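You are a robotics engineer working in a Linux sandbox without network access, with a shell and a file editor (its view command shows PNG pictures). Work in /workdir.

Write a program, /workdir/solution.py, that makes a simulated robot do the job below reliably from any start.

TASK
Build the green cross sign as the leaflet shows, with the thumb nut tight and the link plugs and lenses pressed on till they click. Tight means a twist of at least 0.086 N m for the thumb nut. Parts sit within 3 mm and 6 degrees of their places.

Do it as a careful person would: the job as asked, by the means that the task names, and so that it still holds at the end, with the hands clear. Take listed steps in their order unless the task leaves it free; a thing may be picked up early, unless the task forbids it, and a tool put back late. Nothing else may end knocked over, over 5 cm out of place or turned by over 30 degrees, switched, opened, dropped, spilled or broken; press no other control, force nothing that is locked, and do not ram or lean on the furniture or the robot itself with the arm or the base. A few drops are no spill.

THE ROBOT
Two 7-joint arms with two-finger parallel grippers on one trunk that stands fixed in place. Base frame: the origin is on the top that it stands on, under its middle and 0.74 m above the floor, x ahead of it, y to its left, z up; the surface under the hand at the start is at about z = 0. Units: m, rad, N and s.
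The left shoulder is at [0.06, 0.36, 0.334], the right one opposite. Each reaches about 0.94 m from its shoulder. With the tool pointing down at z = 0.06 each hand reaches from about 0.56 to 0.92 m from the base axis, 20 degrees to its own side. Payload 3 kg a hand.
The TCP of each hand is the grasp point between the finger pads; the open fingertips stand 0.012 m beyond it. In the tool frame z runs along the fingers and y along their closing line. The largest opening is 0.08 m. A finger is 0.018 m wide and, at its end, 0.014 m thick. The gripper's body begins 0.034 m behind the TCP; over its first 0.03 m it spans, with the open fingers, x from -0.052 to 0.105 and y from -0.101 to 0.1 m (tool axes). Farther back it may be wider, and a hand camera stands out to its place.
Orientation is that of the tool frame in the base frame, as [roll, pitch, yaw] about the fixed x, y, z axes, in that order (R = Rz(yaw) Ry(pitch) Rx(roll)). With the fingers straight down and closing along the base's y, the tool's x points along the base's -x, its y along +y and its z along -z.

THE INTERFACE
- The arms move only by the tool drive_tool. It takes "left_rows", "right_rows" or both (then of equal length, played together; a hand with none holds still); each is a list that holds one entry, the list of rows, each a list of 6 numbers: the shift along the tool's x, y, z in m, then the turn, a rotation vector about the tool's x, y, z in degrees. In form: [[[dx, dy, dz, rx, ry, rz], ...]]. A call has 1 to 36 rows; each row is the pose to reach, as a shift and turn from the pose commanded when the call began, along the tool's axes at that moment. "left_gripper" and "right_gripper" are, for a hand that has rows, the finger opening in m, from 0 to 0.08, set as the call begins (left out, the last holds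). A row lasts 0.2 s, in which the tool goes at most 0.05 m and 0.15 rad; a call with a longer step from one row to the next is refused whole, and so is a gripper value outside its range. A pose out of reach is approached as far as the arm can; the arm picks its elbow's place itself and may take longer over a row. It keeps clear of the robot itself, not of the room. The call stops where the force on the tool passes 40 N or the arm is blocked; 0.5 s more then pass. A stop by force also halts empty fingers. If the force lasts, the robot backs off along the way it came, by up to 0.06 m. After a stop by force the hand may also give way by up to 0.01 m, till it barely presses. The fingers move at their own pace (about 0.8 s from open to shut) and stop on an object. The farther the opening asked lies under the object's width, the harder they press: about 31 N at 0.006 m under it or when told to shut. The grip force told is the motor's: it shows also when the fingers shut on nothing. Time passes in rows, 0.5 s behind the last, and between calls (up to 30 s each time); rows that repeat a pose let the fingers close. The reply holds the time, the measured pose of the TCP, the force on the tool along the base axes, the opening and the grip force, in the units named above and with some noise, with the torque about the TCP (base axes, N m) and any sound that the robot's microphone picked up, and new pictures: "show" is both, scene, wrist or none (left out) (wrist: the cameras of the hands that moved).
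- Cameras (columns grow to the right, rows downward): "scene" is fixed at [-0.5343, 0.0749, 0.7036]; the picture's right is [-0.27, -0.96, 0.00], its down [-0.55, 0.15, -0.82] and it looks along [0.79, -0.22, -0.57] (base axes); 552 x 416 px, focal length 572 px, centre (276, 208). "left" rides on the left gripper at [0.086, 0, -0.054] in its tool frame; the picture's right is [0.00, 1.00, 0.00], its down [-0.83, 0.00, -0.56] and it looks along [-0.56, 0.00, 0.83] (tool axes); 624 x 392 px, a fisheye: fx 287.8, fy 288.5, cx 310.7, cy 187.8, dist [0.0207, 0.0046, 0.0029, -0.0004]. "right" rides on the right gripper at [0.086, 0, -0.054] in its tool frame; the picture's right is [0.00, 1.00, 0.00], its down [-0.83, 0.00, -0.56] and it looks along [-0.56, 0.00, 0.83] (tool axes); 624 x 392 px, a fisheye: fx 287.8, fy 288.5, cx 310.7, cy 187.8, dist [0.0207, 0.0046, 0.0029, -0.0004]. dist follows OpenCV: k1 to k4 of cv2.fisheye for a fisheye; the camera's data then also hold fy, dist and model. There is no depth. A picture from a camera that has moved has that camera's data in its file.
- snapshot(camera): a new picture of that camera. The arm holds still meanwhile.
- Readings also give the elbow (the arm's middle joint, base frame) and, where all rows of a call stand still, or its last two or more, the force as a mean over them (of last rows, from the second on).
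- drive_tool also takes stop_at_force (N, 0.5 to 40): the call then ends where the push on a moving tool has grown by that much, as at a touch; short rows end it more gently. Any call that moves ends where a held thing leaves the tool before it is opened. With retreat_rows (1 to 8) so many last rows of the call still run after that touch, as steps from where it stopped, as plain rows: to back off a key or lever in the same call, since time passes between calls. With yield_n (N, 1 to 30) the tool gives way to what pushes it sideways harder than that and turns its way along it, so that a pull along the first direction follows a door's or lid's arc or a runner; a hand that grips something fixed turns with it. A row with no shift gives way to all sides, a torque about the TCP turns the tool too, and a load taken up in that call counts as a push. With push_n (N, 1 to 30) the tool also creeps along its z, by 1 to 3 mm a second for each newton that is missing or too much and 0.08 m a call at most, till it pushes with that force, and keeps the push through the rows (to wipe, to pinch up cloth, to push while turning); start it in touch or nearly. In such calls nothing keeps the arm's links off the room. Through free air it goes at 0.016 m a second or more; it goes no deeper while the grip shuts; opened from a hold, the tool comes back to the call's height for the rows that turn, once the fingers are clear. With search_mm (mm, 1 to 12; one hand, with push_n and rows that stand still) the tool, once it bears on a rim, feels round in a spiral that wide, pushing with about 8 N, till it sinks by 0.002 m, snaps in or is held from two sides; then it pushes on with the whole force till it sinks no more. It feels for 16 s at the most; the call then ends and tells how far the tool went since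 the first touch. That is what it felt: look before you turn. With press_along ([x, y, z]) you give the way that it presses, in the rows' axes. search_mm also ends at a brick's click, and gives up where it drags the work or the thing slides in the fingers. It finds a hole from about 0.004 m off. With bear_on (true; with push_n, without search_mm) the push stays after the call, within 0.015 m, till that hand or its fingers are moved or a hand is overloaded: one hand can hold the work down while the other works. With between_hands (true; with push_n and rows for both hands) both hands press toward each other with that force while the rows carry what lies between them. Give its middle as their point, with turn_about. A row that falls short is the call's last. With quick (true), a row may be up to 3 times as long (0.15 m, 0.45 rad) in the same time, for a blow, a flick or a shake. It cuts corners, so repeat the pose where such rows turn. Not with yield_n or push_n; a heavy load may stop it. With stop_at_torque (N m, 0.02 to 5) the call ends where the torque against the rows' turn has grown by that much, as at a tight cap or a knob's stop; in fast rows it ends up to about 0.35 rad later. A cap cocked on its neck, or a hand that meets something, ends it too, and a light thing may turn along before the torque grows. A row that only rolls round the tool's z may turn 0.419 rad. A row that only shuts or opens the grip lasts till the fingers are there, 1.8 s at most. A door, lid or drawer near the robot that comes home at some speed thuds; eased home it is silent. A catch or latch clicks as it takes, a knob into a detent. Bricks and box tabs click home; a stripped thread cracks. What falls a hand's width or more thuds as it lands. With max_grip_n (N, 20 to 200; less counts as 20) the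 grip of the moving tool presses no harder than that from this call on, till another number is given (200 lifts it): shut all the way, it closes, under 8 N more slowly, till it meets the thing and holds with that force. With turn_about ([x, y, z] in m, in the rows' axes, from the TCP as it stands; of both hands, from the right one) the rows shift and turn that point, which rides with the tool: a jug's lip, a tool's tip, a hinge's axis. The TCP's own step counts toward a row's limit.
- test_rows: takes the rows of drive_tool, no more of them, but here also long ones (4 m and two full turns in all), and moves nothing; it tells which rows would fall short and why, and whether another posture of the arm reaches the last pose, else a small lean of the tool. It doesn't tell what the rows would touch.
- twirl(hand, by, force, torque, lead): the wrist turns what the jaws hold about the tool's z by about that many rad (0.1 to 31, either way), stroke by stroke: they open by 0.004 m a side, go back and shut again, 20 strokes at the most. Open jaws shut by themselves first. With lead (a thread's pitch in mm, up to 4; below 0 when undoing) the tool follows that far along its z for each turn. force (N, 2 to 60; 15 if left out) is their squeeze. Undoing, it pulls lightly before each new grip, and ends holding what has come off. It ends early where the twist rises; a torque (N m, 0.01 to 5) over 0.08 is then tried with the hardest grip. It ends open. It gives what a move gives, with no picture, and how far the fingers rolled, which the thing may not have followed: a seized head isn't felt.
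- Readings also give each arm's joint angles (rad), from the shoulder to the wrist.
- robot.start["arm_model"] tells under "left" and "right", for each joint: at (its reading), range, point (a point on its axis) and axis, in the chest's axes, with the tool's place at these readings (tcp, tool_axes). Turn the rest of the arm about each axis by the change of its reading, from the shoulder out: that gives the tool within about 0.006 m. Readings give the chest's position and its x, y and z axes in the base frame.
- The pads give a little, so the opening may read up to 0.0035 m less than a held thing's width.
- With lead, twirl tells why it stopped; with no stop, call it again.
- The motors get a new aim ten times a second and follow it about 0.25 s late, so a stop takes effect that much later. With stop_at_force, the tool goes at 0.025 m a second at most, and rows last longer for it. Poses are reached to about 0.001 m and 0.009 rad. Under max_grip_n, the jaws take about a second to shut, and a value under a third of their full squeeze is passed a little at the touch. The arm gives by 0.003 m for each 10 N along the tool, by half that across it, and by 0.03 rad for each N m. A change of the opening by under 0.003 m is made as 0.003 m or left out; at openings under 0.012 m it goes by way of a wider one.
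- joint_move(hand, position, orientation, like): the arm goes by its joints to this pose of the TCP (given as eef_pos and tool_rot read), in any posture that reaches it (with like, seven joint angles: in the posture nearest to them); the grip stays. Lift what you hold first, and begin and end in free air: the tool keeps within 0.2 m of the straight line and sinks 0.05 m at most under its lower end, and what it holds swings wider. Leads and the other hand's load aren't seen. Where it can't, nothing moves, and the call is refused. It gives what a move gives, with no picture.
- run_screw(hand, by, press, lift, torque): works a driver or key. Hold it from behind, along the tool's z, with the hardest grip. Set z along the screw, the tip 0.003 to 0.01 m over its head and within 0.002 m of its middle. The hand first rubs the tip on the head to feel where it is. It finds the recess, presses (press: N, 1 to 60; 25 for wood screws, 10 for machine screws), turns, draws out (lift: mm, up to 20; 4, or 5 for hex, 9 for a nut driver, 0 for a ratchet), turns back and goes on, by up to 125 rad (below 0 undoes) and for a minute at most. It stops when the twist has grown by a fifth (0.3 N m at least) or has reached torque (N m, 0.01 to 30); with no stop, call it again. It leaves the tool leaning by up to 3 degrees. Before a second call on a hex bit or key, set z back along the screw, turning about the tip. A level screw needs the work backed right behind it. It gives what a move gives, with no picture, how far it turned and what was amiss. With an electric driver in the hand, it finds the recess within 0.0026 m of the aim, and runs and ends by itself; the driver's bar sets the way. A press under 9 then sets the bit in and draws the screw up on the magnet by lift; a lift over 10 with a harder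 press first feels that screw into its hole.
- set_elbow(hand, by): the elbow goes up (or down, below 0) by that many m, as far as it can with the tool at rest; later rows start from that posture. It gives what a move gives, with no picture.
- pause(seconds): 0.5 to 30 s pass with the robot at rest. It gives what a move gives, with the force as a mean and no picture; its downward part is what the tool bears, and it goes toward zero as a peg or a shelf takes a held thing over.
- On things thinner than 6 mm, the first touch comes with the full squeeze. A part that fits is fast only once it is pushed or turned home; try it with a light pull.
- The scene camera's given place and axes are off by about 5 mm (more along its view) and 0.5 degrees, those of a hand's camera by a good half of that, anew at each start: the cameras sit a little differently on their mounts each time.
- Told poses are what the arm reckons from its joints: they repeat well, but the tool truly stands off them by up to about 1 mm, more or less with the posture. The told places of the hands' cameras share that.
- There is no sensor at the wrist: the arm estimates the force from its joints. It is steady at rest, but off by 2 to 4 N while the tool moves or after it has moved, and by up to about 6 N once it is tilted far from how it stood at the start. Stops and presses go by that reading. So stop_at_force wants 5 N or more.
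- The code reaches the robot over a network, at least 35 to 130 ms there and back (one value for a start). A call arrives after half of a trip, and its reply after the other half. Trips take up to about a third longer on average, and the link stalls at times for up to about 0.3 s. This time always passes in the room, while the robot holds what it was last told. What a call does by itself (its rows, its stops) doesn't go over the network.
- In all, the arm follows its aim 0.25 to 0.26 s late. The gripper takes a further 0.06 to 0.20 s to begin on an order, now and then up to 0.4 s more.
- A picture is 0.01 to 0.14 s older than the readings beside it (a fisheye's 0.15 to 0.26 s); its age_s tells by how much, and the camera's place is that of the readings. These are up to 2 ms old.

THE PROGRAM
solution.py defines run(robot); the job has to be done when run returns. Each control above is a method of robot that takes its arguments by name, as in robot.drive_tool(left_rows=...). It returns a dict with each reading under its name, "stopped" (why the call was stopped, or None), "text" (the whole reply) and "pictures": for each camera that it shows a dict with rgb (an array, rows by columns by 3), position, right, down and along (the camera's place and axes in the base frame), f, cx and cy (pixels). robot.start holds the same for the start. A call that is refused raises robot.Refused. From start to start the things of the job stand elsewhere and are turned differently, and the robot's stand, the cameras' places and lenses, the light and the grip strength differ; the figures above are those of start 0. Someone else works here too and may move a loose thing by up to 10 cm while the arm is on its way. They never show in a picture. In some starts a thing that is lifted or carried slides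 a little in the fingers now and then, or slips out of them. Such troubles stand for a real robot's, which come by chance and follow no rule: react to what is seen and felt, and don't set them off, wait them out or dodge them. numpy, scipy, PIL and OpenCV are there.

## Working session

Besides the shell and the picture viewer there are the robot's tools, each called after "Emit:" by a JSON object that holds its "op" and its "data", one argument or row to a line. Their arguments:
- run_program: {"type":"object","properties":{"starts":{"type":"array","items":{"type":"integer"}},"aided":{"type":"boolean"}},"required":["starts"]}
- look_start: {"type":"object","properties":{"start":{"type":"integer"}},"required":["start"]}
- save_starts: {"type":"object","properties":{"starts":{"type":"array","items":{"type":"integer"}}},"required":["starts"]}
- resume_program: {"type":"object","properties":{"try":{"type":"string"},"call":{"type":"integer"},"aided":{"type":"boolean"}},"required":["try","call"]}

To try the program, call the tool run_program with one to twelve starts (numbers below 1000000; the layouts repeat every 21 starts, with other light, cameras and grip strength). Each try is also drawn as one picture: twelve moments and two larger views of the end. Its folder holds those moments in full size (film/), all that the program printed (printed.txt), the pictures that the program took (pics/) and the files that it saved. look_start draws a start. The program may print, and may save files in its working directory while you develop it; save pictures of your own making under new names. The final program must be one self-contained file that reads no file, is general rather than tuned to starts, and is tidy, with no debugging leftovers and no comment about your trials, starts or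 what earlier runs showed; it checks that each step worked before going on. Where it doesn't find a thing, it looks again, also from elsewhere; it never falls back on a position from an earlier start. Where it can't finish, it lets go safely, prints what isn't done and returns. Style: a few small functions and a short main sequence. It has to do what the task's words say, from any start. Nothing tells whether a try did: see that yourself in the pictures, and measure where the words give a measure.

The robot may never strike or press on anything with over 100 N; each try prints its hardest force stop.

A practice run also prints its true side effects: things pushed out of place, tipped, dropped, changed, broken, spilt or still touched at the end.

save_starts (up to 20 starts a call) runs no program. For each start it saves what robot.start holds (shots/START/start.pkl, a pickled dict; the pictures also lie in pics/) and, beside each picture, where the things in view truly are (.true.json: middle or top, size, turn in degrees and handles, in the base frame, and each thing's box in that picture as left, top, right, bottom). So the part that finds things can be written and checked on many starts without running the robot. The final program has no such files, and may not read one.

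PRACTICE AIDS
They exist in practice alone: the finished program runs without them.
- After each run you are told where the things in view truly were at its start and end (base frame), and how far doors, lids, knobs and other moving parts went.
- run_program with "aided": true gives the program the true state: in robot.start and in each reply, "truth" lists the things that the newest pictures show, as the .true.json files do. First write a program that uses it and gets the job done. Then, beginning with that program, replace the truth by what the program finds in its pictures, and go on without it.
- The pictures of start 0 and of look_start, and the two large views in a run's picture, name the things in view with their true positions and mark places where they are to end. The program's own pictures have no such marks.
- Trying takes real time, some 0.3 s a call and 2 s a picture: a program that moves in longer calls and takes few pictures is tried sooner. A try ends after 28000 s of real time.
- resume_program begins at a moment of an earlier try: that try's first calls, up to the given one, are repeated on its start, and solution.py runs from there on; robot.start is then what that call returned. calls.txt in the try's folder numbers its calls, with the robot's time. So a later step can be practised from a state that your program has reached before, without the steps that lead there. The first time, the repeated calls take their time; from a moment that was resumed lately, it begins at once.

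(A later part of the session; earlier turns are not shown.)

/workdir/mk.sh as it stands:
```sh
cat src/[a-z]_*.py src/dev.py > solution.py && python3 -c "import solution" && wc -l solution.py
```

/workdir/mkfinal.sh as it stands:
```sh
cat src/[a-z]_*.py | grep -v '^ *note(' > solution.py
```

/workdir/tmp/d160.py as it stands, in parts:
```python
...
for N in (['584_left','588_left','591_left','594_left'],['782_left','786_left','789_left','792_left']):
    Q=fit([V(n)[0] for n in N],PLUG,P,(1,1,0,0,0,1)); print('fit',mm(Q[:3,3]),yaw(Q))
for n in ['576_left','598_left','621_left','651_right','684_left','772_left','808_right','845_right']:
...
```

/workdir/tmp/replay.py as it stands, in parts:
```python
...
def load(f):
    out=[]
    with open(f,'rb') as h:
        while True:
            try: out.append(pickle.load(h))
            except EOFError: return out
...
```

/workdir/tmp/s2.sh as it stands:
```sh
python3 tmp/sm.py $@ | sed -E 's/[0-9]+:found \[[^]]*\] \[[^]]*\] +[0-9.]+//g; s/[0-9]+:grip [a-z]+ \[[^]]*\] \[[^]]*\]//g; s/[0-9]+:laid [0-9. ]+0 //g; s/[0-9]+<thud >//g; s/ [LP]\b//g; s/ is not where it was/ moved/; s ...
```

```bash
cd /workdir && sed -i 's/(1,1,0,0,0,1)/(1,1,.01,.01,.01,1)/' tmp/d160.py && OMP_NUM_THREADS=1 python3 tmp/d160.py; sed -n 1577,1620p solution.py; sed -n 483,537p solution.py
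```

```text
base [357.7, -172.0, 6.0] 45.0
true [234.6, -72.9, 6.0] -104.0 [-0.97  0.24  0.  ]
pins toward [ 0.97 -0.24 -0.  ]
fit [232.8, -73.5, 6.0] 76.0
fit [235.9, -74.1, 6.0] 76.0
576_left tcp [233.8, -74.3, 71.6] y [ 0.97 -0.23 -0.  ] z [-0. -0. -1.]
598_left tcp [233.4, -72.7, 71.3] y [-0.42 -0.91  0.  ] z [-0.01 -0.   -1.  ]
621_left tcp [235.4, -73.8, 72.4] y [ 0.41  0.91 -0.  ] z [ 0. -0. -1.]
651_right tcp [246.9, -76.0, 74.2] y [-0.24 -0.97  0.  ] z [-0.34  0.08 -0.94]
684_left tcp [245.2, -75.8, 75.9] y [-0.24 -0.97  0.  ] z [-0.34  0.08 -0.94]
772_left tcp [234.5, -72.4, 71.5] y [-0.98  0.22 -0.  ] z [ 0. -0. -1.]
808_right tcp [236.5, -74.4, 71.0] y [-0.41 -0.91 -0.  ] z [-0.  0. -1.]
845_right tcp [232.9, -73.2, 70.6] y [ 0.42  0.91 -0.  ] z [ 0.01 -0.   -1.  ]
0 freeing left [230.6, -70.9, 13.5] [ 0.42  0.91 -0.  ] [-0.  0. -1.] open 52.2 cost 3.0 gap to board 4.5 1
1 freeing left [230.6, -70.9, 13.5] [ 0.42  0.91 -0.  ] [-0.  0. -1.] open 52.2 cost 7.0 gap to board 4.5 1
2 freeing left [230.1, -71.8, 13.5] [-0.24 -0.97  0.  ] [-0.  0. -1.] open 42.0 cost 7.1 gap to board 0.7 1
3 freeing right [230.6, -70.9, 13.5] [ 0.42  0.91 -0.  ] [-0.  0. -1.] open 52.2 cost 6.8 gap to board 4.5 1
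4 freeing left [231.8, -72.2, 16.2] [-0.24 -0.97  0.  ] [-0.43  0.11 -0.9 ] open 51.0 cost 9.0 gap to board -1.3 1
5 freeing right [230.1, -71.8, 13.5] [-0.24 -0.97  0.  ] [-0.  0. -1.] open 42.0 cost 9.8 gap to board 0.7 1
6 freeing right [231.8, -72.2, 16.2] [-0.24 -0.97  0.  ] [-0.43  0.11 -0.9 ] open 51.0 cost 8.9 gap to board -1.3 1
7 freeing left [235.0, -73.0, 13.5] [ 0.97 -0.24 -0.  ] [-0. -0. -1.] open 15.0 cost 10.6 gap to board -0.9 1
8 freeing right [230.6, -70.9, 13.5] [ 0.42  0.91 -0.  ] [-0.  0. -1.] open 52.2 cost 10.8 gap to board 4.5 1
9 freeing left [233.2, -72.2, 13.5] [-0.42 -0.91  0.  ] [-0.  0. -1.] open 52.2 cost 9.4 gap to board 1.7 1
def track_down(cell, kind, centre, overviews=None):
    """Looks closely at the traces of a part that may lie any way up, round a place or all over the table."""
    views = overviews or circle(cell, centre)
    if not views:
        return
    best = Part(kind, SAME, match=0)
    for place in cell.bench.traces(views, kind, centre, 0.42 if overviews else 0.25) + [centre]:
        close_views = circle(cell, place) if overviews or norm((place - centre)[:2]) > 0.06 else views
        if close_views:
            best = max(best, Inquiry(cell.bench, close_views, kind, place).part(), key=lambda part: part.match)
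        if best.match > 0.62:
            break
    if best.match > 0.42:
        cell.bench.admit([best])


def search(cell, kind, attempt):
    """Looks from more and more places till as many parts of this kind are known as are still wanted."""
    busy, views = [arm for arm in cell.arms if not cell.parked(arm)], []
    from_here = [look_from(cell, arm, [shift(z=0.25 - arm.aim[2, 3]) @ arm.aim]) for arm in busy]
    for view in chain(*from_here, overview(cell, (0.25, 0.33)[attempt % 2], SWIVELS[attempt % 3])):
        cell.bench.notice(view)
        if not cell.bench.lacks(kind):
            return
        views.append(view)
    track_down(cell, kind, cell.bench.base[:3, 3], views)


def find_again(cell, arm, part):
    """The part as a new picture shows it."""
    bench, kind, expected = cell.bench, part.kind, part.pose
    part.seen_from = AFAR
    bench.notice(look(cell, arm))
    for seen in bench.loose(kind):
        if seen.doubtful and norm(seen.place - expected[:3, 3]) < 0.04:
            bench.parts.remove(seen)
        elif seen.lies_at(expected):
            seen.pose = seen.turned_like(expected)
            return seen
    if bench.lacks(kind):
        raise Mishap(f"the {kind.name} is not where it was", kind, expected[:3, 3])
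    raise Setback(f"the {kind.name} does not lie as it seemed to")


class Part:
    """A thing of the kit.

    match: how well the pictures bear it out, from 0 to 1; seen_from: from how far.
    lead: how many more votes it has for this way round than for any other.
    tumbled: it is known to be there, but need not lie as the kit is laid out.
    misfits: how often it has been brought to its seat.
    """
    kind: Kind
    pose: np.ndarray
    match: float = 1.0
    seen_from: float = AFAR
    lead: float = 0.0
    tumbled: bool = False
    fitted: bool = False
    misfits: int = 0

    @property
    def place(self):
        return self.pose[:3, 3]

    @property
    def credit(self):
        return 2 * self.fitted + self.tumbled + self.match

    @property
    def doubtful(self):
        """Whether a close picture leaves in doubt that it is there, or where its pins are."""
        return not self.tumbled and (self.match < 0.6 or (self.kind is PLUG and self.lead < 12))

    @property
    def box(self):
        return self.pose, self.kind.size

    @property
    def boxes(self):
        pins = (-14 * MM, 14 * MM) if self.kind is PLUG else ()
        return [self.box] + [(self.pose @ shift(x, 0, -9.5 * MM), (4 * MM, 4 * MM, 9 * MM)) for x in pins]

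    def fix_in(self, seat):
        self.pose, self.fitted = seat, True

    def with_lead(self, lead):
        """A module is doubted unless its marks tell which way round it lies: much else is white and oblong."""
        return replace(self, lead=lead, match=self.match * (ramp(lead, -8, 8) if self.kind is MODULE else 1))

    def turned_like(self, model):
        """Of the poses in which the part looks the same, the one next to the model."""
        twins = [self.pose @ twin for twin in even_turns(self.kind.symmetry)]
        return min(twins, key=lambda twin: norm(step_between(model, twin)[3:]))

    def lies_at(self, pose):
        return near(self.turned_like(pose), pose, 8 * MM, 15 * DEG)
```

```bash
cd /workdir && cp solution.py tmp/final_045.py && rm -rf tmp/src_bak_045 && cp -r src tmp/src_bak_045 && sh mk.sh && wc -l solution.py
```

```text
2022 solution.py
2022 solution.py
```

Emit:
{"op": "run_program", "data": {
  "starts": [160],
  "aided": true
}}

```text
start 160: the program ran to its end; ended at 1735 s after 993 calls; force stops 0; side effects: none; picture: runs/046_start160/film.png
truly, at the start (base frame, m): driver block middle [0.171, -0.106, 0.006], turned -41.0 degrees; light module middle [0.267, -0.002, 0.006], turned 134.0 degrees; light module middle [0.18, -0.307, 0.006], turned -126.0 degrees; light module middle [0.257, 0.189, 0.006], turned -65.0 degrees; light module middle [0.329, 0.159, 0.006], turned -127.0 degrees; square lens middle [0.302, -0.499, 0.021], turned 72.0 degrees; link plug middle [0.181, -0.004, 0.006], turned -137.0 degrees; long lens middle [0.491, -0.293, 0.021], turned 131.0 degrees; link plug middle [0.327, 0.049, 0.006], turned -141.0 degrees; long lens middle [0.554, -0.376, 0.021], turned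 34.0 degrees; link plug middle [0.239, -0.074, 0.006], turned -104.0 degrees; long lens middle [0.574, -0.236, 0.021], turned 62.0 degrees; link plug middle [0.133, -0.187, 0.006], turned 75.0 degrees; long lens middle [0.633, -0.298, 0.021], turned 46.0 degrees; sign leaflet middle [0.551, 0.021, 0.133], turned -45.0 degrees; side panel middle [0.61, -0.418, 0.046], turned -135.0 degrees
truly, at the end (base frame, m): light module middle [0.308, -0.222, 0.028], turned -135.0 degrees; square lens middle [0.358, -0.173, 0.038], turned -135.0 degrees; long lens middle [0.308, -0.123, 0.038], turned 135.0 degrees; long lens middle [0.308, -0.222, 0.038], turned -135.0 degrees; long lens middle [0.408, -0.123, 0.038], turned 45.0 degrees; long lens middle [0.408, -0.222, 0.038], turned -45.0 degrees
Going on after a setback: the driver block does not sit right.
Going on after a setback: the light module cannot be handled as was planned.
Going on after a setback: the light module cannot be handled as was planned.
Going on after a setback: a light module slipped out of the fingers.
Going on after a setback: a link plug slipped out of the fingers.
Going on after a setback: the fingers did not shut on the link plug.
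Going on after a setback: the long lens does not lie as it seemed to.
```

```bash
cd /workdir && cp tmp/final_045.py solution.py; R=$(ls -d runs/*_start160 | tail -1); echo $R; sh tmp/s2.sh $(basename $R | cut -c1-3)
```

```text
runs/046_start160

== start160: 75:dri short21 84:dri seated [0.4 -1.7 0.1 -127.0 127.5 0] [0.51 6.5]  85!!dri does not sit right  264!!mod cannot be handled as was planned  270!!mod cannot be handled as was planned  301!!a mod slipped  578!!a plug slipped  679!!fingers did not shut on plug  1024!!lon differs | refs 4 snaps 9
```

```bash
cd /workdir && awk '$1>=595 && $1<=626' runs/045_start160/calls.txt; cat > solution.py <<'E'
def run(robot):
    print(robot.start["text"][:1500])
    r = robot.snapshot(camera="left")
    print([(t["name"], t["centre"], t["yaw"]) for t in r.get("truth", []) if t["name"] == "link plug"])
    robot.snapshot(camera="scene")
    r = robot.drive_tool(left_rows=[[[0, 0, 0.001 * i, 0, 0, 0] for i in range(1, 7)]], stop_at_force=10, show="wrist")
    print(r["left_eef_pos"], r["left_ft_force"], r["left_moment"], r["stopped"])
E
```

```text
595 1134.1 s joint_move
596 1135.6 s joint_move
597 1136.9 s joint_move
598 1138.3 s joint_move
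599 1139.5 s joint_move
600 1140.3 s drive_tool
601 1140.3 s snapshot
602 1142.4 s drive_tool
603 1144.4 s drive_tool
604 1145.3 s drive_tool
605 1146.3 s drive_tool
606 1151.0 s joint_move
607 1153.1 s joint_move
608 1154.8 s joint_move
609 1156.3 s joint_move
610 1158.1 s joint_move
611 1158.9 s drive_tool
612 1158.9 s snapshot
613 1161.4 s joint_move
614 1162.2 s drive_tool
615 1162.2 s snapshot
616 1164.4 s joint_move
617 1166.3 s joint_move
618 1168.1 s joint_move
619 1170.0 s joint_move
620 1171.5 s joint_move
621 1172.8 s joint_move
622 1174.7 s joint_move
623 1175.8 s joint_move
624 1176.6 s drive_tool
625 1176.7 s snapshot
626 1180.4 s joint_move
```

Emit:
{"op": "resume_program", "data": {
  "try": "045_start160",
  "call": 600,
  "aided": true
}}

```text
start 160: the program ran to its end; ended at 1148 s after 3 calls; force stops 0; side effects: none; picture: runs/047_start160/film.png
truly, at the start (base frame, m): driver block middle [0.171, -0.106, 0.006], turned -41.0 degrees; light module middle [0.267, -0.002, 0.006], turned 134.0 degrees; light module middle [0.18, -0.307, 0.006], turned -126.0 degrees; light module middle [0.257, 0.189, 0.006], turned -65.0 degrees; light module middle [0.329, 0.159, 0.006], turned -127.0 degrees; square lens middle [0.302, -0.499, 0.021], turned 72.0 degrees; link plug middle [0.181, -0.004, 0.006], turned -137.0 degrees; long lens middle [0.491, -0.293, 0.021], turned 131.0 degrees; link plug middle [0.327, 0.049, 0.006], turned -141.0 degrees; long lens middle [0.554, -0.376, 0.021], turned 34.0 degrees; link plug middle [0.239, -0.074, 0.006], turned -104.0 degrees; long lens middle [0.574, -0.236, 0.021], turned 62.0 degrees; link plug middle [0.133, -0.187, 0.006], turned 75.0 degrees; long lens middle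 [0.633, -0.298, 0.021], turned 46.0 degrees; sign leaflet middle [0.551, 0.021, 0.133], turned -45.0 degrees; side panel middle [0.61, -0.418, 0.046], turned -135.0 degrees
truly, at the end (base frame, m): driver block middle [0.358, -0.172, 0.028], turned 135.0 degrees; light module middle [0.407, -0.123, 0.028], turned 45.0 degrees; light module middle [0.385, -0.064, 0.018], turned 54.0 degrees; light module middle [0.408, -0.222, 0.028], turned -45.0 degrees; light module middle [0.308, -0.123, 0.028], turned 135.0 degrees; thumb nut middle [0.358, -0.173, 0.041], turned -86.0 degrees; square lens middle [0.302, -0.499, 0.021], turned 72.0 degrees; link plug middle [0.378, -0.153, 0.036], turned 45.0 degrees; long lens middle [0.491, -0.293, 0.021], turned 131.0 degrees; link plug middle [0.338, -0.152, 0.036], turned -45.0 degrees; long lens middle [0.554, -0.376, 0.021], turned 34.0 degrees; link plug middle [0.239, -0.074, 0.006], turned -104.0 degrees; long lens middle [0.574, -0.236, 0.021], turned 62.0 degrees; link plug middle [0.378, -0.193, 0.036], turned -45.0 degrees; long lens middle [0.633, -0.298, 0.021], turned 46.0 degrees; plug block middle [0.174, 0.082, 0.006], turned -45.0 degrees
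clock: 1145.8
left_eef_pos: [0.45, 0.3697, 0.5803]
left_tool_rot: [3.138, 0.002, 3.137]
left_ft_force: [2.0, -0.7, 0.5]
left_mean force: [1.94, -0.56, 0.51]
left_moment: [0.26, 0.05, -0.03]
left_width: 0.0521
left_grasp_force: 0.0
left_joint angles: [-0.08, -0.464, 0.04, 1.899, 0.016, 1.705, -0.047]
left_elbow: [-0.0071, 0.351, 0.6541]
right_eef_pos: [0.2456, -0.0759, 0.0746]
right_tool_rot: [3.14, 0.347, -0.248]
right_ft_force: [-1.8, -0.5, 0.9]
right_mean force: [-1.72, -0.65, 0.86]
right_moment: [0.13, -0.06, -0.07]
right_width: 0.0421
right_grasp_force: 0.0
right_joint angles: [-0.745, 0.834, 1.278, 2.733, -0.977, 0.681, -1.429]
right_elbow: [0.2969, -0.471, 0.529]
right joints allow a turn about the tool's z of: [4.538, -2.269]
chest position: [-0.0, 0.0001, 0.334]
chest axes: [[1.0, 0.0, 0.0], [0.0, 1.0, 0.0], [0.0, 0.0, 1.0]]
[('link plug', [0.378, -0.153, 0.036], 45.0), ('link plug', [0.338, -0.152, 0.036], -45.0), ('link plug', [0.239, -0.074, 0.006], -104.0), ('link plug', [0.378, -0.193, 0.036], -45.0)]
[0.4504, 0.3699, 0.5743] [1.2, -1.2, 2.0] [0.3, 0.15, 0.13] None
```

```bash
cd /workdir && cp tmp/final_045.py solution.py; ls -d runs/* | tail -2; ls $(ls -d runs/* | tail -1)/pics | tail
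```

```text
runs/046_start160
runs/047_start160
649_left.json
649_left.png
650_scene.json
650_scene.png
651_left.json
651_left.png
```

```bash
cd /workdir && sh mkfinal.sh && cmp solution.py runs/045_start151/solution.py && echo "final build, same as run 045"; grep -n "note(\|truth\|open(\|imwrite\|pickle" solution.py; sed -n 1,28p solution.py
```

```text
final build, same as run 045
"""Builds the green cross sign: driver block, thumb nut, light modules, link plugs and lenses, in that order.

The hand cameras first survey the table. Each part is then looked at closely, picked up, tipped over or handed
over where it has to be, and fitted. It counts as fitted once it has clicked, its twist is reached, or a picture
shows it in its seat. A part that has slipped or been moved is searched for and taken again.

Lengths are in m and angles in rad, unless said otherwise. A pose is a 4 x 4 matrix in the base frame, a posture
holds the joint angles of an arm, and a grip is the pose of a part in the frame of the tool that holds it.
Bodies are made of balls (x, y, z, radius) and boxes (pose, size).
"""
from collections import namedtuple
from contextlib import contextmanager, suppress
from dataclasses import dataclass, replace
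from functools import cached_property
from itertools import chain, islice, product
from time import thread_time

import cv2
import numpy as np
from numpy.linalg import inv
from scipy import ndimage
from scipy.sparse.csgraph import dijkstra
from scipy.spatial.distance import cdist
from scipy.spatial.transform import Rotation

MM = 0.001
DEG = np.pi / 180
```

Emit:
{"op": "run_program", "data": {
  "starts": [163,164,166,167,168,169,170,171,181,182,186,196]
}}

```text
start 163: the program ran to its end; ended at 1422 s after 761 calls; force stops 0; side effects: none; picture: runs/048_start163/film.png
truly, at the start (base frame, m): driver block middle [0.118, -0.243, 0.006], turned -167.0 degrees; light module middle [0.279, 0.002, 0.006], turned 41.0 degrees; light module middle [0.028, -0.094, 0.006], turned -47.0 degrees; light module middle [0.293, 0.153, 0.006], turned -58.0 degrees; thumb nut middle [0.158, -0.194, 0.007], turned 168.0 degrees; square lens middle [0.454, -0.334, 0.021], turned 131.0 degrees; link plug middle [0.137, -0.094, 0.006], turned -128.0 degrees; long lens middle [0.211, -0.344, 0.021], turned 111.0 degrees; link plug middle [0.088, -0.04, 0.006], turned -28.0 degrees; long lens middle [0.39, -0.427, 0.021], turned -160.0 degrees; link plug middle [0.03, 0.104, 0.006], turned 4.0 degrees; long lens middle [0.553, -0.296, 0.021], turned 65.0 degrees; link plug middle [0.203, -0.082, 0.006], turned 127.0 degrees; long lens middle [0.698, -0.257, 0.021], turned 112.0 degrees; sign leaflet middle [0.551, 0.021, 0.133], turned -45.0 degrees; label clip middle [0.543, -0.567, 0.014], turned -45.0 degrees
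truly, at the end (base frame, m): light module middle [0.308, -0.223, 0.028], turned -135.0 degrees; square lens middle [0.358, -0.173, 0.038], turned 135.0 degrees; long lens middle [0.308, -0.222, 0.038], turned -135.0 degrees; long lens middle [0.308, -0.123, 0.038], turned 135.0 degrees; long lens middle [0.408, -0.123, 0.038], turned 45.0 degrees; long lens middle [0.408, -0.222, 0.038], turned -45.0 degrees
Going on after a setback: the long lens did not go into its seat.
Going on after a setback: the long lens did not go into its seat.
Going on after a setback: the long lens did not sit in the hand as it seemed to.

start 164: the program ran to its end; ended at 1403 s after 776 calls; force stops 1, the hardest at 40 N; side effects: none; picture: runs/048_start164/film.png
truly, at the start (base frame, m): driver block middle [0.067, -0.182, 0.006], turned -2.0 degrees; light module middle [0.209, -0.074, 0.006], turned -57.0 degrees; light module middle [0.232, -0.024, 0.006], turned -43.0 degrees; light module middle [0.332, 0.042, 0.006], turned -17.0 degrees; light module middle [0.206, 0.229, 0.006], turned 23.0 degrees; thumb nut middle [0.042, -0.131, 0.007], turned -137.0 degrees; square lens middle [0.257, -0.34, 0.021], turned 120.0 degrees; link plug middle [0.215, -0.24, 0.006], turned -48.0 degrees; long lens middle [0.467, -0.321, 0.021], turned 43.0 degrees; link plug middle [0.142, -0.226, 0.006], turned -113.0 degrees; long lens middle [0.375, -0.417, 0.021], turned 55.0 degrees; link plug middle [0.252, 0.153, 0.006], turned 42.0 degrees; long lens middle [0.553, -0.228, 0.021], turned 41.0 degrees; long lens middle [0.751, -0.202, 0.021], turned -123.0 degrees; sign leaflet middle [0.545, 0.04, 0.133], turned -45.0 degrees; side panel middle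 [0.61, -0.418, 0.046], turned -135.0 degrees
truly, at the end (base frame, m): light module middle [0.308, -0.223, 0.028], turned -135.0 degrees; square lens middle [0.358, -0.173, 0.038], turned -45.0 degrees; long lens middle [0.408, -0.222, 0.038], turned -45.0 degrees; long lens middle [0.308, -0.222, 0.038], turned -135.0 degrees; long lens middle [0.308, -0.123, 0.038], turned 135.0 degrees; long lens middle [0.408, -0.123, 0.038], turned 45.0 degrees
Going on after a setback: the link plug is not where it was.

start 166: the program ran to its end; ended at 1555 s after 874 calls; force stops 1, the hardest at 40 N; side effects: none; picture: runs/048_start166/film.png
truly, at the start (base frame, m): driver block middle [0.214, -0.323, 0.006], turned 169.0 degrees; light module middle [0.234, -0.073, 0.006], turned -150.0 degrees; light module middle [0.222, 0.229, 0.006], turned -14.0 degrees; light module middle [0.269, 0.048, 0.006], turned -51.0 degrees; light module middle [0.325, 0.066, 0.006], turned -46.0 degrees; thumb nut middle [0.119, -0.036, 0.007], turned -1.0 degrees; square lens middle [0.331, -0.408, 0.021], turned 98.0 degrees; link plug middle [0.158, -0.122, 0.006], turned 35.0 degrees; long lens middle [0.509, -0.356, 0.021], turned -49.0 degrees; link plug middle [0.166, -0.015, 0.006], turned -132.0 degrees; long lens middle [0.426, -0.496, 0.021], turned 80.0 degrees; link plug middle [0.215, 0.028, 0.006], turned 149.0 degrees; long lens middle [0.553, -0.241, 0.021], turned 71.0 degrees; link plug middle [0.067, 0.102, 0.006], turned 136.0 degrees; long lens middle [0.713, -0.253, 0.021], turned -119.0 degrees; sign leaflet middle [0.551, 0.021, 0.133], turned -45.0 degrees
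truly, at the end (base frame, m): light module middle [0.308, -0.223, 0.028], turned -135.0 degrees; square lens middle [0.358, -0.173, 0.038], turned -45.0 degrees; link plug middle [0.337, -0.193, 0.036], turned -135.0 degrees; long lens middle [0.408, -0.222, 0.038], turned -45.0 degrees; link plug middle [0.378, -0.153, 0.036], turned 45.0 degrees; long lens middle [0.308, -0.222, 0.038], turned -135.0 degrees; long lens middle [0.408, -0.123, 0.038], turned 45.0 degrees; long lens middle [0.308, -0.123, 0.038], turned 135.0 degrees
Going on after a setback: the driver block does not lie as it seemed to.
Going on after a setback: a thumb nut slipped out of the fingers.
Going on after a setback: a link plug slipped out of the fingers.
Going on after a setback: a long lens slipped out of the fingers.

start 167: the program ran to its end; ended at 1430 s after 747 calls; force stops 0; side effects: none; picture: runs/048_start167/film.png
truly, at the start (base frame, m): driver block middle [0.075, -0.079, 0.006], turned -168.0 degrees; light module middle [0.161, 0.168, 0.006], turned -132.0 degrees; light module middle [0.102, -0.165, 0.006], turned -99.0 degrees; light module middle [0.166, -0.04, 0.006], turned -64.0 degrees; light module middle [0.333, 0.047, 0.006], turned -35.0 degrees; thumb nut middle [0.251, 0.174, 0.007], turned -38.0 degrees; square lens middle [0.338, -0.391, 0.021], turned -44.0 degrees; link plug middle [0.342, 0.25, 0.006], turned -19.0 degrees; long lens middle [0.494, -0.297, 0.021], turned 45.0 degrees; link plug middle [0.233, 0.016, 0.006], turned -52.0 degrees; long lens middle [0.547, -0.383, 0.021], turned 48.0 degrees; link plug middle [0.276, -0.013, 0.006], turned -140.0 degrees; long lens middle [0.281, -0.491, 0.021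], turned -96.0 degrees; link plug middle [0.275, 0.096, 0.006], turned -132.0 degrees; long lens middle [0.625, -0.279, 0.021], turned -59.0 degrees; sign leaflet middle [0.551, 0.021, 0.133], turned -45.0 degrees
truly, at the end (base frame, m): light module middle [0.308, -0.222, 0.028], turned -136.0 degrees; square lens middle [0.358, -0.173, 0.038], turned 135.0 degrees; long lens middle [0.408, -0.222, 0.038], turned -45.0 degrees; long lens middle [0.308, -0.222, 0.038], turned -135.0 degrees; long lens middle [0.308, -0.123, 0.038], turned 135.0 degrees; long lens middle [0.408, -0.123, 0.038], turned 44.0 degrees
Going on after a setback: the left arm finds no free way to [ 0.3  -0.    0.21].
Going on after a setback: the left arm finds no free way to [ 0.3  -0.    0.21].
Going on after a setback: no long lens can be grasped where it lies.

start 168: the program ran to its end; ended at 1540 s after 836 calls; force stops 0; side effects: none; picture: runs/048_start168/film.png
truly, at the start (base frame, m): driver block middle [0.141, -0.142, 0.006], turned 80.0 degrees; light module middle [0.107, -0.244, 0.006], turned -65.0 degrees; light module middle [0.295, 0.095, 0.006], turned 48.0 degrees; light module middle [0.207, 0.0, 0.006], turned 128.0 degrees; light module middle [0.155, 0.189, 0.006], turned 154.0 degrees; thumb nut middle [0.049, -0.1, 0.007], turned 84.0 degrees; square lens middle [0.329, -0.402, 0.021], turned -121.0 degrees; link plug middle [0.258, -0.042, 0.006], turned -135.0 degrees; long lens middle [0.434, -0.349, 0.021], turned 48.0 degrees; link plug middle [0.193, -0.062, 0.006], turned -3.0 degrees; long lens middle [0.573, -0.344, 0.021], turned 46.0 degrees; link plug middle [0.314, 0.17, 0.006], turned 136.0 degrees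; long lens middle [0.552, -0.22, 0.021], turned 31.0 degrees; link plug middle [0.282, 0.005, 0.006], turned -51.0 degrees; long lens middle [0.726, -0.233, 0.021], turned -141.0 degrees; sign leaflet middle [0.565, 0.005, 0.133], turned -44.0 degrees
truly, at the end (base frame, m): light module middle [0.308, -0.222, 0.028], turned -135.0 degrees; square lens middle [0.358, -0.173, 0.038], turned 45.0 degrees; long lens middle [0.408, -0.123, 0.038], turned 45.0 degrees; long lens middle [0.308, -0.222, 0.038], turned -135.0 degrees; long lens middle [0.308, -0.123, 0.038], turned 135.0 degrees; long lens middle [0.408, -0.222, 0.038], turned -45.0 degrees
Going on after a setback: the light module cannot be handled as was planned.
Going on after a setback: the fingers did not shut on the link plug.

start 169: the program ran to its end; ended at 2192 s after 1200 calls; force stops 0; side effects: none; picture: runs/048_start169/film.png
truly, at the start (base frame, m): driver block middle [0.325, 0.191, 0.006], turned 29.0 degrees; light module middle [0.212, -0.037, 0.006], turned -33.0 degrees; light module middle [0.262, 0.007, 0.006], turned 138.0 degrees; light module middle [0.294, 0.075, 0.006], turned -13.0 degrees; light module middle [0.111, 0.17, 0.006], turned 53.0 degrees; thumb nut middle [0.36, 0.03, 0.007], turned -100.0 degrees; square lens middle [0.373, -0.433, 0.021], turned 155.0 degrees; link plug middle [0.099, 0.095, 0.006], turned 42.0 degrees; long lens middle [0.436, -0.489, 0.021], turned -138.0 degrees; link plug middle [0.168, 0.071, 0.014], turned -47.0 degrees; long lens middle [0.485, -0.318, 0.021], turned -69.0 degrees; link plug middle [0.084, -0.038, 0.006], turned 48.0 degrees; long lens middle [0.585, -0.233, 0.021], turned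 44.0 degrees; link plug middle [0.099, -0.154, 0.006], turned 118.0 degrees; long lens middle [0.61, -0.328, 0.021], turned 48.0 degrees; sign leaflet middle [0.541, 0.039, 0.133], turned -45.0 degrees
truly, at the end (base frame, m): 
Going on after a setback: the link plug is not where it was.
Going on after a setback: the link plug is not where it was.
Going on after a setback: a square lens slipped out of the fingers.
Going on after a setback: the square lens is not where it was.
Going on after a setback: the square lens is not where it was.
Going on after a setback: the square lens is not where it was.
Going on after a setback: the square lens is not where it was.
Going on after a setback: the square lens is not where it was.
Going on after a setback: the square lens is not where it was.
Going on after a setback: the square lens is not where it was.
Going on after a setback: the square lens is not where it was.
Going on after a setback: the square lens is not where it was.
Going on after a setback: the square lens is not where it was.
Going on after a setback: the square lens is not where it was.
Going on after a setback: the square lens is not where it was.
Going on after a setback: the square lens is not where it was.
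Going on after a setback: the square lens is not where it was.
Going on after a setback: the square lens is not where it was.
Going on after a setback: the square lens is not where it was.
Going on after a setback: the square lens is not where it was.
Going on after a setback: the square lens is not where it was.
Going on after a setback: the square lens is not where it was.
Going on after a setback: the square lens is not where it was.
Going on after a setback: the square lens is not where it was.
Going on after a setback: the square lens is not where it was.
Going on after a setback: the square lens is not where it was.
Stopped because the square lens is not where it was. Not fitted: square lens (1), long lens (4).

start 170: the program ran to its end; ended at 1330 s after 728 calls; force stops 0; side effects: none; picture: runs/048_start170/film.png
truly, at the start (base frame, m): driver block middle [0.058, -0.177, 0.006], turned -152.0 degrees; light module middle [0.154, -0.079, 0.006], turned 47.0 degrees; light module middle [0.199, -0.272, 0.006], turned 79.0 degrees; light module middle [0.28, 0.04, 0.006], turned -43.0 degrees; light module middle [0.333, 0.054, 0.006], turned -52.0 degrees; thumb nut middle [0.236, -0.08, 0.007], turned -51.0 degrees; square lens middle [0.364, -0.509, 0.021], turned 47.0 degrees; link plug middle [0.132, -0.158, 0.006], turned 12.0 degrees; long lens middle [0.255, -0.359, 0.021], turned -166.0 degrees; link plug middle [0.18, -0.003, 0.006], turned 37.0 degrees; long lens middle [0.49, -0.399, 0.021], turned 12.0 degrees; link plug middle [0.297, 0.169, 0.006], turned -64.0 degrees; long lens middle [0.587, -0.31, 0.021], turned 59.0 degrees; link plug middle [0.239, -0.012, 0.006], turned -80.0 degrees; long lens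 middle [0.728, -0.235, 0.021], turned 11.0 degrees; sign leaflet middle [0.541, 0.032, 0.133], turned -45.0 degrees
truly, at the end (base frame, m): light module middle [0.308, -0.222, 0.028], turned -135.0 degrees; square lens middle [0.358, -0.173, 0.038], turned -135.0 degrees; long lens middle [0.308, -0.123, 0.038], turned 135.0 degrees; long lens middle [0.408, -0.222, 0.038], turned -45.0 degrees; long lens middle [0.308, -0.222, 0.038], turned -135.0 degrees; long lens middle [0.408, -0.123, 0.038], turned 45.0 degrees

start 171: the program ran to its end; ended at 1591 s after 921 calls; force stops 0; side effects: none; picture: runs/048_start171/film.png
truly, at the start (base frame, m): driver block middle [0.228, -0.401, 0.006], turned 93.0 degrees; light module middle [0.203, -0.078, 0.006], turned -148.0 degrees; light module middle [0.256, -0.01, 0.006], turned -47.0 degrees; light module middle [0.236, 0.235, 0.006], turned -99.0 degrees; light module middle [0.318, 0.033, 0.006], turned 16.0 degrees; thumb nut middle [0.123, -0.1, 0.007], turned -19.0 degrees; square lens middle [0.401, -0.461, 0.021], turned -177.0 degrees; link plug middle [0.154, -0.189, 0.006], turned -135.0 degrees; long lens middle [0.468, -0.345, 0.021], turned 46.0 degrees; link plug middle [0.275, 0.081, 0.006], turned 111.0 degrees; long lens middle [0.578, -0.341, 0.021], turned 39.0 degrees; link plug middle [0.085, 0.131, 0.006], turned 94.0 degrees; long lens middle [0.546, -0.234, 0.021], turned 48.0 degrees; link plug middle [0.355, 0.229, 0.006], turned 138.0 degrees; long lens middle [0.657, -0.269, 0.021], turned -147.0 degrees; sign leaflet middle [0.551, 0.021, 0.133], turned -45.0 degrees
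truly, at the end (base frame, m): light module middle [0.308, -0.222, 0.028], turned -135.0 degrees; square lens middle [0.358, -0.173, 0.038], turned -135.0 degrees; long lens middle [0.408, -0.222, 0.038], turned -45.0 degrees; long lens middle [0.308, -0.222, 0.038], turned -135.0 degrees; long lens middle [0.408, -0.123, 0.038], turned 45.0 degrees; long lens middle [0.308, -0.123, 0.038], turned 135.0 degrees
Going on after a setback: a driver block slipped out of the fingers.
Going on after a setback: a thumb nut slipped out of the fingers.
Going on after a setback: the link plug is not where it was.
Going on after a setback: the link plug is not where it was.
Going on after a setback: a link plug slipped out of the fingers.
Going on after a setback: the long lens does not lie as it seemed to.

start 181: the program ran to its end; ended at 1462 s after 796 calls; force stops 0; side effects: none; picture: runs/048_start181/film.png
truly, at the start (base frame, m): driver block middle [0.171, -0.106, 0.006], turned -41.0 degrees; light module middle [0.267, -0.002, 0.006], turned 134.0 degrees; light module middle [0.18, -0.307, 0.006], turned -126.0 degrees; light module middle [0.257, 0.189, 0.006], turned -65.0 degrees; light module middle [0.329, 0.159, 0.006], turned -127.0 degrees; thumb nut middle [0.188, 0.175, 0.007], turned 136.0 degrees; square lens middle [0.302, -0.499, 0.021], turned 72.0 degrees; link plug middle [0.181, -0.004, 0.006], turned -137.0 degrees; long lens middle [0.491, -0.293, 0.021], turned 131.0 degrees; link plug middle [0.327, 0.049, 0.006], turned -141.0 degrees; long lens middle [0.554, -0.376, 0.021], turned 34.0 degrees; link plug middle [0.239, -0.074, 0.006], turned -104.0 degrees; long lens middle [0.574, -0.236, 0.021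], turned 62.0 degrees; link plug middle [0.133, -0.187, 0.006], turned 75.0 degrees; long lens middle [0.633, -0.298, 0.021], turned 46.0 degrees; sign leaflet middle [0.551, 0.021, 0.133], turned -45.0 degrees
truly, at the end (base frame, m): light module middle [0.308, -0.222, 0.028], turned -135.0 degrees; square lens middle [0.358, -0.173, 0.038], turned -135.0 degrees; long lens middle [0.308, -0.123, 0.038], turned 135.0 degrees; long lens middle [0.308, -0.222, 0.038], turned -135.0 degrees; long lens middle [0.408, -0.123, 0.038], turned 45.0 degrees; long lens middle [0.408, -0.222, 0.038], turned -45.0 degrees
Going on after a setback: the light module does not lie as it seemed to.
Going on after a setback: the light module cannot be handled as was planned.

start 182: the program ran to its end; ended at 1499 s after 777 calls; force stops 0; side effects: none; picture: runs/048_start182/film.png
truly, at the start (base frame, m): driver block middle [0.163, -0.122, 0.006], turned -51.0 degrees; light module middle [0.177, -0.048, 0.006], turned -58.0 degrees; light module middle [0.153, -0.244, 0.006], turned 100.0 degrees; light module middle [0.249, 0.174, 0.006], turned -77.0 degrees; light module middle [0.271, 0.081, 0.006], turned -122.0 degrees; thumb nut middle [0.273, -0.322, 0.007], turned -83.0 degrees; square lens middle [0.445, -0.376, 0.021], turned -53.0 degrees; link plug middle [0.043, -0.075, 0.006], turned -180.0 degrees; long lens middle [0.219, -0.399, 0.021], turned -164.0 degrees; link plug middle [0.305, -0.005, 0.006], turned 79.0 degrees; long lens middle [0.739, -0.268, 0.021], turned 140.0 degrees; link plug middle [0.069, 0.157, 0.006], turned 108.0 degrees; long lens middle [0.515, -0.269, 0.021], turned 36.0 degrees; link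 plug middle [0.225, 0.003, 0.006], turned 74.0 degrees; long lens middle [0.577, -0.346, 0.021], turned 46.0 degrees; sign leaflet middle [0.525, 0.046, 0.133], turned -46.0 degrees
truly, at the end (base frame, m): light module middle [0.308, -0.222, 0.028], turned -135.0 degrees; square lens middle [0.358, -0.173, 0.038], turned -45.0 degrees; long lens middle [0.408, -0.222, 0.038], turned -45.0 degrees; long lens middle [0.308, -0.123, 0.038], turned 135.0 degrees; long lens middle [0.408, -0.123, 0.038], turned 45.0 degrees; long lens middle [0.308, -0.222, 0.038], turned -135.0 degrees
Going on after a setback: the link plug is not where it was.

start 186: the program ran to its end; ended at 2736 s after 1445 calls; force stops 0; side effects: none; picture: runs/048_start186/film.png
truly, at the start (base frame, m): driver block middle [0.189, -0.044, 0.006], turned 96.0 degrees; light module middle [0.068, -0.135, 0.006], turned -44.0 degrees; light module middle [0.387, -0.045, 0.006], turned -160.0 degrees; light module middle [0.52, 0.022, 0.006], turned -166.0 degrees; light module middle [0.47, -0.065, 0.006], turned -90.0 degrees; thumb nut middle [0.301, -0.131, 0.007], turned -84.0 degrees; square lens middle [0.335, -0.53, 0.021], turned -86.0 degrees; link plug middle [0.396, -0.117, 0.006], turned 67.0 degrees; long lens middle [0.24, -0.483, 0.021], turned -1.0 degrees; link plug middle [0.127, -0.238, 0.006], turned -23.0 degrees; long lens middle [0.136, -0.507, 0.021], turned 123.0 degrees; link plug middle [0.411, 0.117, 0.006], turned -8.0 degrees; long lens middle [0.431, -0.449, 0.021], turned 14.0 degrees; link plug middle [0.287, -0.037, 0.006], turned -79.0 degrees; long lens middle [0.427, -0.547, 0.021], turned 180.0 degrees; sign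 leaflet middle [0.601, -0.259, 0.133], turned -88.0 degrees
truly, at the end (base frame, m): light module middle [0.332, -0.345, 0.028], turned -90.0 degrees; square lens middle [0.331, -0.275, 0.038], turned 90.0 degrees; long lens middle [0.331, -0.345, 0.038], turned -90.0 degrees; long lens middle [0.261, -0.275, 0.038], turned -180.0 degrees; long lens middle [0.402, -0.275, 0.038], turned 0.0 degrees; long lens middle [0.331, -0.204, 0.038], turned 90.0 degrees
Going on after a setback: a thumb nut slipped out of the fingers.
Going on after a setback: the fingers did not shut on the light module.
Going on after a setback: a link plug slipped out of the fingers.
Going on after a setback: the link plug is not where it was.
Going on after a setback: the link plug is not where it was.
Going on after a setback: a link plug slipped out of the fingers.
Going on after a setback: the long lens cannot be handled as was planned.
Going on after a setback: the long lens is not where it was.
Going on after a setback: the long lens does not lie as it seemed to.
Going on after a setback: a long lens slipped out of the fingers.
Going on after a setback: a long lens slipped out of the fingers.
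Going on after a setback: the long lens is not where it was.
Going on after a setback: the long lens is not where it was.
Going on after a setback: the long lens is not where it was.
Going on after a setback: the long lens is not where it was.
Going on after a setback: the long lens is not where it was.
Going on after a setback: the long lens did not go into its seat.
Going on after a setback: the long lens did not go into its seat.
Going on after a setback: the long lens did not sit in the hand as it seemed to.
Going on after a setback: no long lens can be grasped where it lies.
Going on after a setback: no long lens can be grasped where it lies.
Going on after a setback: no long lens can be grasped where it lies.
Going on after a setback: no long lens can be grasped where it lies.

start 196: the program ran to its end; ended at 1376 s after 743 calls; force stops 0; side effects: none; picture: runs/048_start196/film.png
truly, at the start (base frame, m): driver block middle [0.385, -0.397, 0.006], turned 40.0 degrees; light module middle [0.063, 0.144, 0.006], turned 122.0 degrees; light module middle [0.341, 0.208, 0.006], turned 107.0 degrees; light module middle [0.301, 0.139, 0.006], turned -179.0 degrees; light module middle [0.299, 0.017, 0.006], turned 37.0 degrees; thumb nut middle [0.258, -0.07, 0.007], turned -42.0 degrees; square lens middle [0.181, -0.242, 0.021], turned -24.0 degrees; link plug middle [0.188, -0.039, 0.006], turned 72.0 degrees; long lens middle [0.493, -0.314, 0.021], turned 19.0 degrees; link plug middle [0.148, -0.086, 0.006], turned 48.0 degrees; long lens middle [0.334, -0.518, 0.021], turned -47.0 degrees; link plug middle [0.426, -0.026, 0.006], turned -22.0 degrees; long lens middle [0.573, -0.241, 0.021], turned 49.0 degrees;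 link plug middle [0.473, -0.078, 0.006], turned 149.0 degrees; long lens middle [0.635, -0.293, 0.021], turned 32.0 degrees; sign leaflet middle [0.551, 0.021, 0.133], turned -45.0 degrees
truly, at the end (base frame, m): light module middle [0.308, -0.223, 0.028], turned -136.0 degrees; square lens middle [0.358, -0.173, 0.038], turned 135.0 degrees; long lens middle [0.408, -0.123, 0.038], turned 45.0 degrees; long lens middle [0.308, -0.123, 0.038], turned 135.0 degrees; long lens middle [0.408, -0.222, 0.038], turned -45.0 degrees; long lens middle [0.308, -0.222, 0.038], turned -135.0 degrees
```

View /workdir/runs/048_start169/film.png

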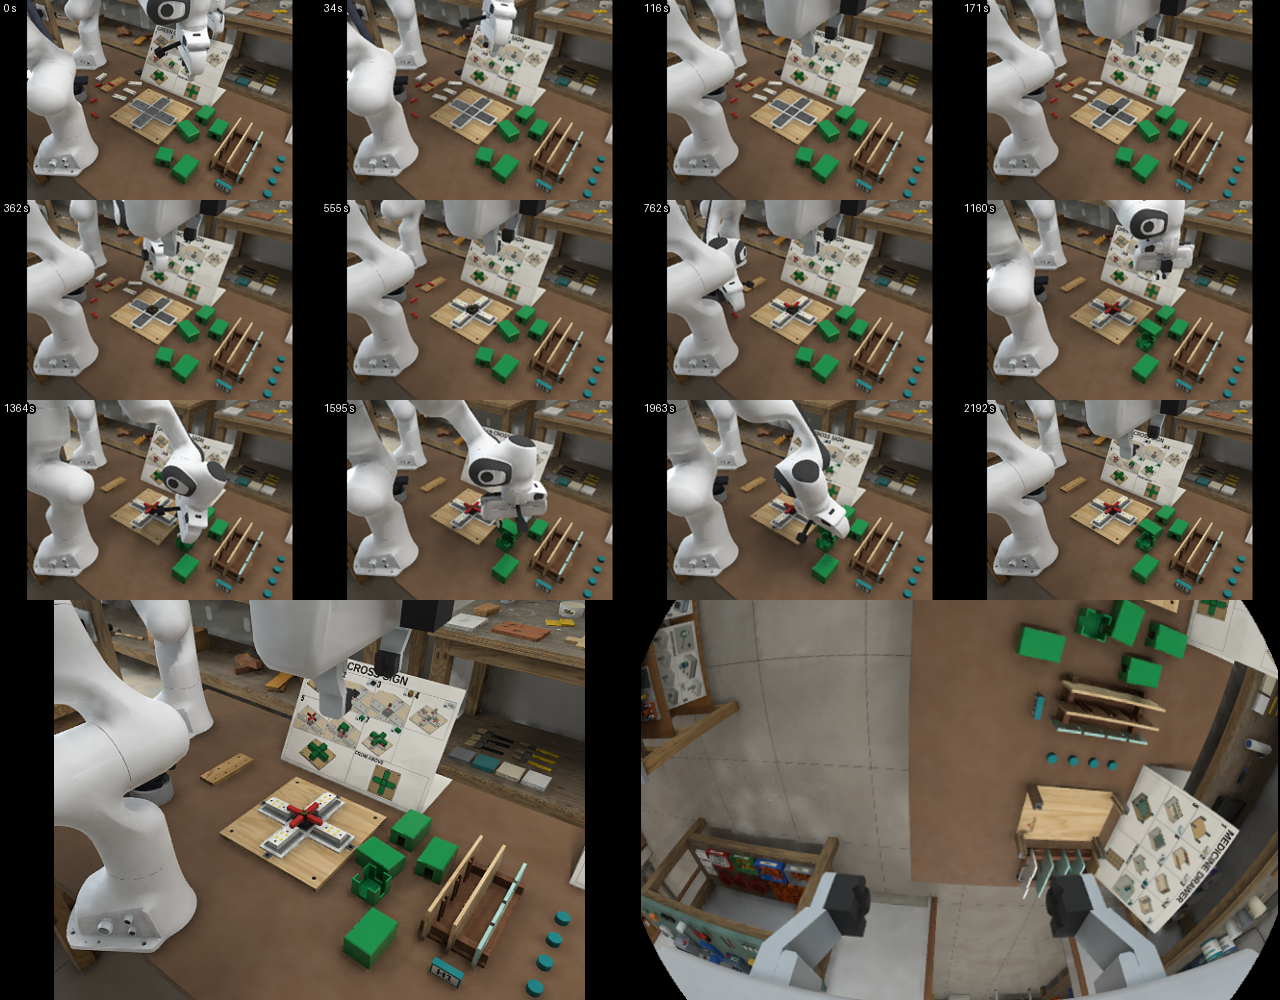

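```bash
cd /workdir && cat > tmp/lp.py <<'E'
import glob,json,sys,numpy as np
R,a,b=sys.argv[1],int(sys.argv[2]),int(sys.argv[3])
for f in sorted(glob.glob(f'runs/{R}/pics/*.json'),key=lambda f:int(f.split('/')[-1].split('_')[0])):
    j=json.load(open(f)); n=int(f.split('/')[-1].split('_')[0])
    if a<=n<=b and 'fy' in j:
        M=np.array([j['right'],j['down'],j['along']]).T@np.array([[0,1,0],[-.829,0,-.559],[-.559,0,.829]])
        print(f.split('/')[-1][:-5],'tcp',np.round(np.array(j['position'])-M@[.086,0,-.054],3),'z',M[:,2].round(1))
E
python3 tmp/lp.py 048_start169 560 800
```

```text
566_right tcp [0.262 0.048 0.071] z [ 0.  -0.3 -0.9]
581_right tcp [ 0.3   -0.051  0.178] z [ 0.   0.8 -0.6]
583_left tcp [0.301 0.006 0.206] z [ 0.  -0.8 -0.6]
598_left tcp [ 0.339 -0.192  0.104] z [ 0.  0. -1.]
617_right tcp [ 0.371 -0.433  0.131] z [ 0. -0. -1.]
624_right tcp [ 0.371 -0.433  0.13 ] z [ 0. -0. -1.]
635_right tcp [ 0.391 -0.395  0.17 ] z [ 0.  0. -1.]
639_right tcp [ 0.434 -0.351  0.17 ] z [-0.  0. -1.]
644_right tcp [ 0.39  -0.308  0.171] z [-0. -0. -1.]
651_right tcp [ 0.41  -0.378  0.17 ] z [ 0. -0. -1.]
655_right tcp [ 0.454 -0.422  0.17 ] z [-0.  0. -1.]
658_right tcp [ 0.497 -0.377  0.17 ] z [-0.  0. -1.]
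662_right tcp [ 0.453 -0.333  0.171] z [-0. -0. -1.]
665_right tcp [ 0.483 -0.315  0.17 ] z [ 0.  0. -1.]
668_right tcp [ 0.527 -0.359  0.17 ] z [ 0.  0. -1.]
671_right tcp [ 0.57  -0.314  0.17 ] z [-0.  0. -1.]
675_right tcp [ 0.526 -0.271  0.17 ] z [ 0. -0. -1.]
679_right tcp [ 0.526 -0.27   0.25 ] z [ 0. -0. -1.]
684_left tcp [0.503 0.199 0.33 ] z [-0.3 -0.  -1. ]
687_left tcp [0.332 0.098 0.33 ] z [-0.2  0.1 -1. ]
693_right tcp [ 0.659 -0.301  0.331] z [-0.2 -0.1 -1. ]
697_right tcp [ 0.419 -0.521  0.33 ] z [-0.2 -0.1 -1. ]
703_right tcp [ 0.463 -0.376  0.13 ] z [ 0.  0. -1.]
709_right tcp [ 0.42  -0.376  0.17 ] z [ 0.  0. -1.]
712_right tcp [ 0.464 -0.418  0.17 ] z [ 0.  0. -1.]
715_right tcp [ 0.507 -0.375  0.171] z [-0. -0. -1.]
719_right tcp [ 0.463 -0.331  0.17 ] z [-0. -0. -1.]
723_right tcp [ 0.464 -0.331  0.25 ] z [-0. -0. -1.]
729_right tcp [ 0.464 -0.377  0.13 ] z [-0. -0. -1.]
735_right tcp [ 0.419 -0.379  0.171] z [ 0.  0. -1.]
738_right tcp [ 0.463 -0.422  0.17 ] z [-0.  0. -1.]
741_right tcp [ 0.507 -0.377  0.171] z [-0.  0. -1.]
745_right tcp [ 0.462 -0.334  0.171] z [ 0. -0. -1.]
748_right tcp [ 0.463 -0.334  0.25 ] z [-0. -0. -1.]
754_right tcp [ 0.464 -0.377  0.13 ] z [-0.  0. -1.]
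760_right tcp [ 0.419 -0.379  0.17 ] z [ 0. -0. -1.]
763_right tcp [ 0.464 -0.422  0.17 ] z [-0.  0. -1.]
767_right tcp [ 0.508 -0.377  0.17 ] z [-0. -0. -1.]
771_right tcp [ 0.463 -0.335  0.171] z [ 0. -0. -1.]
774_right tcp [ 0.463 -0.334  0.25 ] z [ 0. -0. -1.]
780_right tcp [ 0.463 -0.379  0.131] z [ 0.  0. -1.]
786_right tcp [ 0.419 -0.379  0.17 ] z [ 0. -0. -1.]
789_right tcp [ 0.464 -0.422  0.17 ] z [-0.  0. -1.]
792_right tcp [ 0.507 -0.378  0.17 ] z [-0.  0. -1.]
796_right tcp [ 0.463 -0.334  0.171] z [ 0. -0. -1.]
799_right tcp [ 0.463 -0.334  0.25 ] z [ 0. -0. -1.]
```

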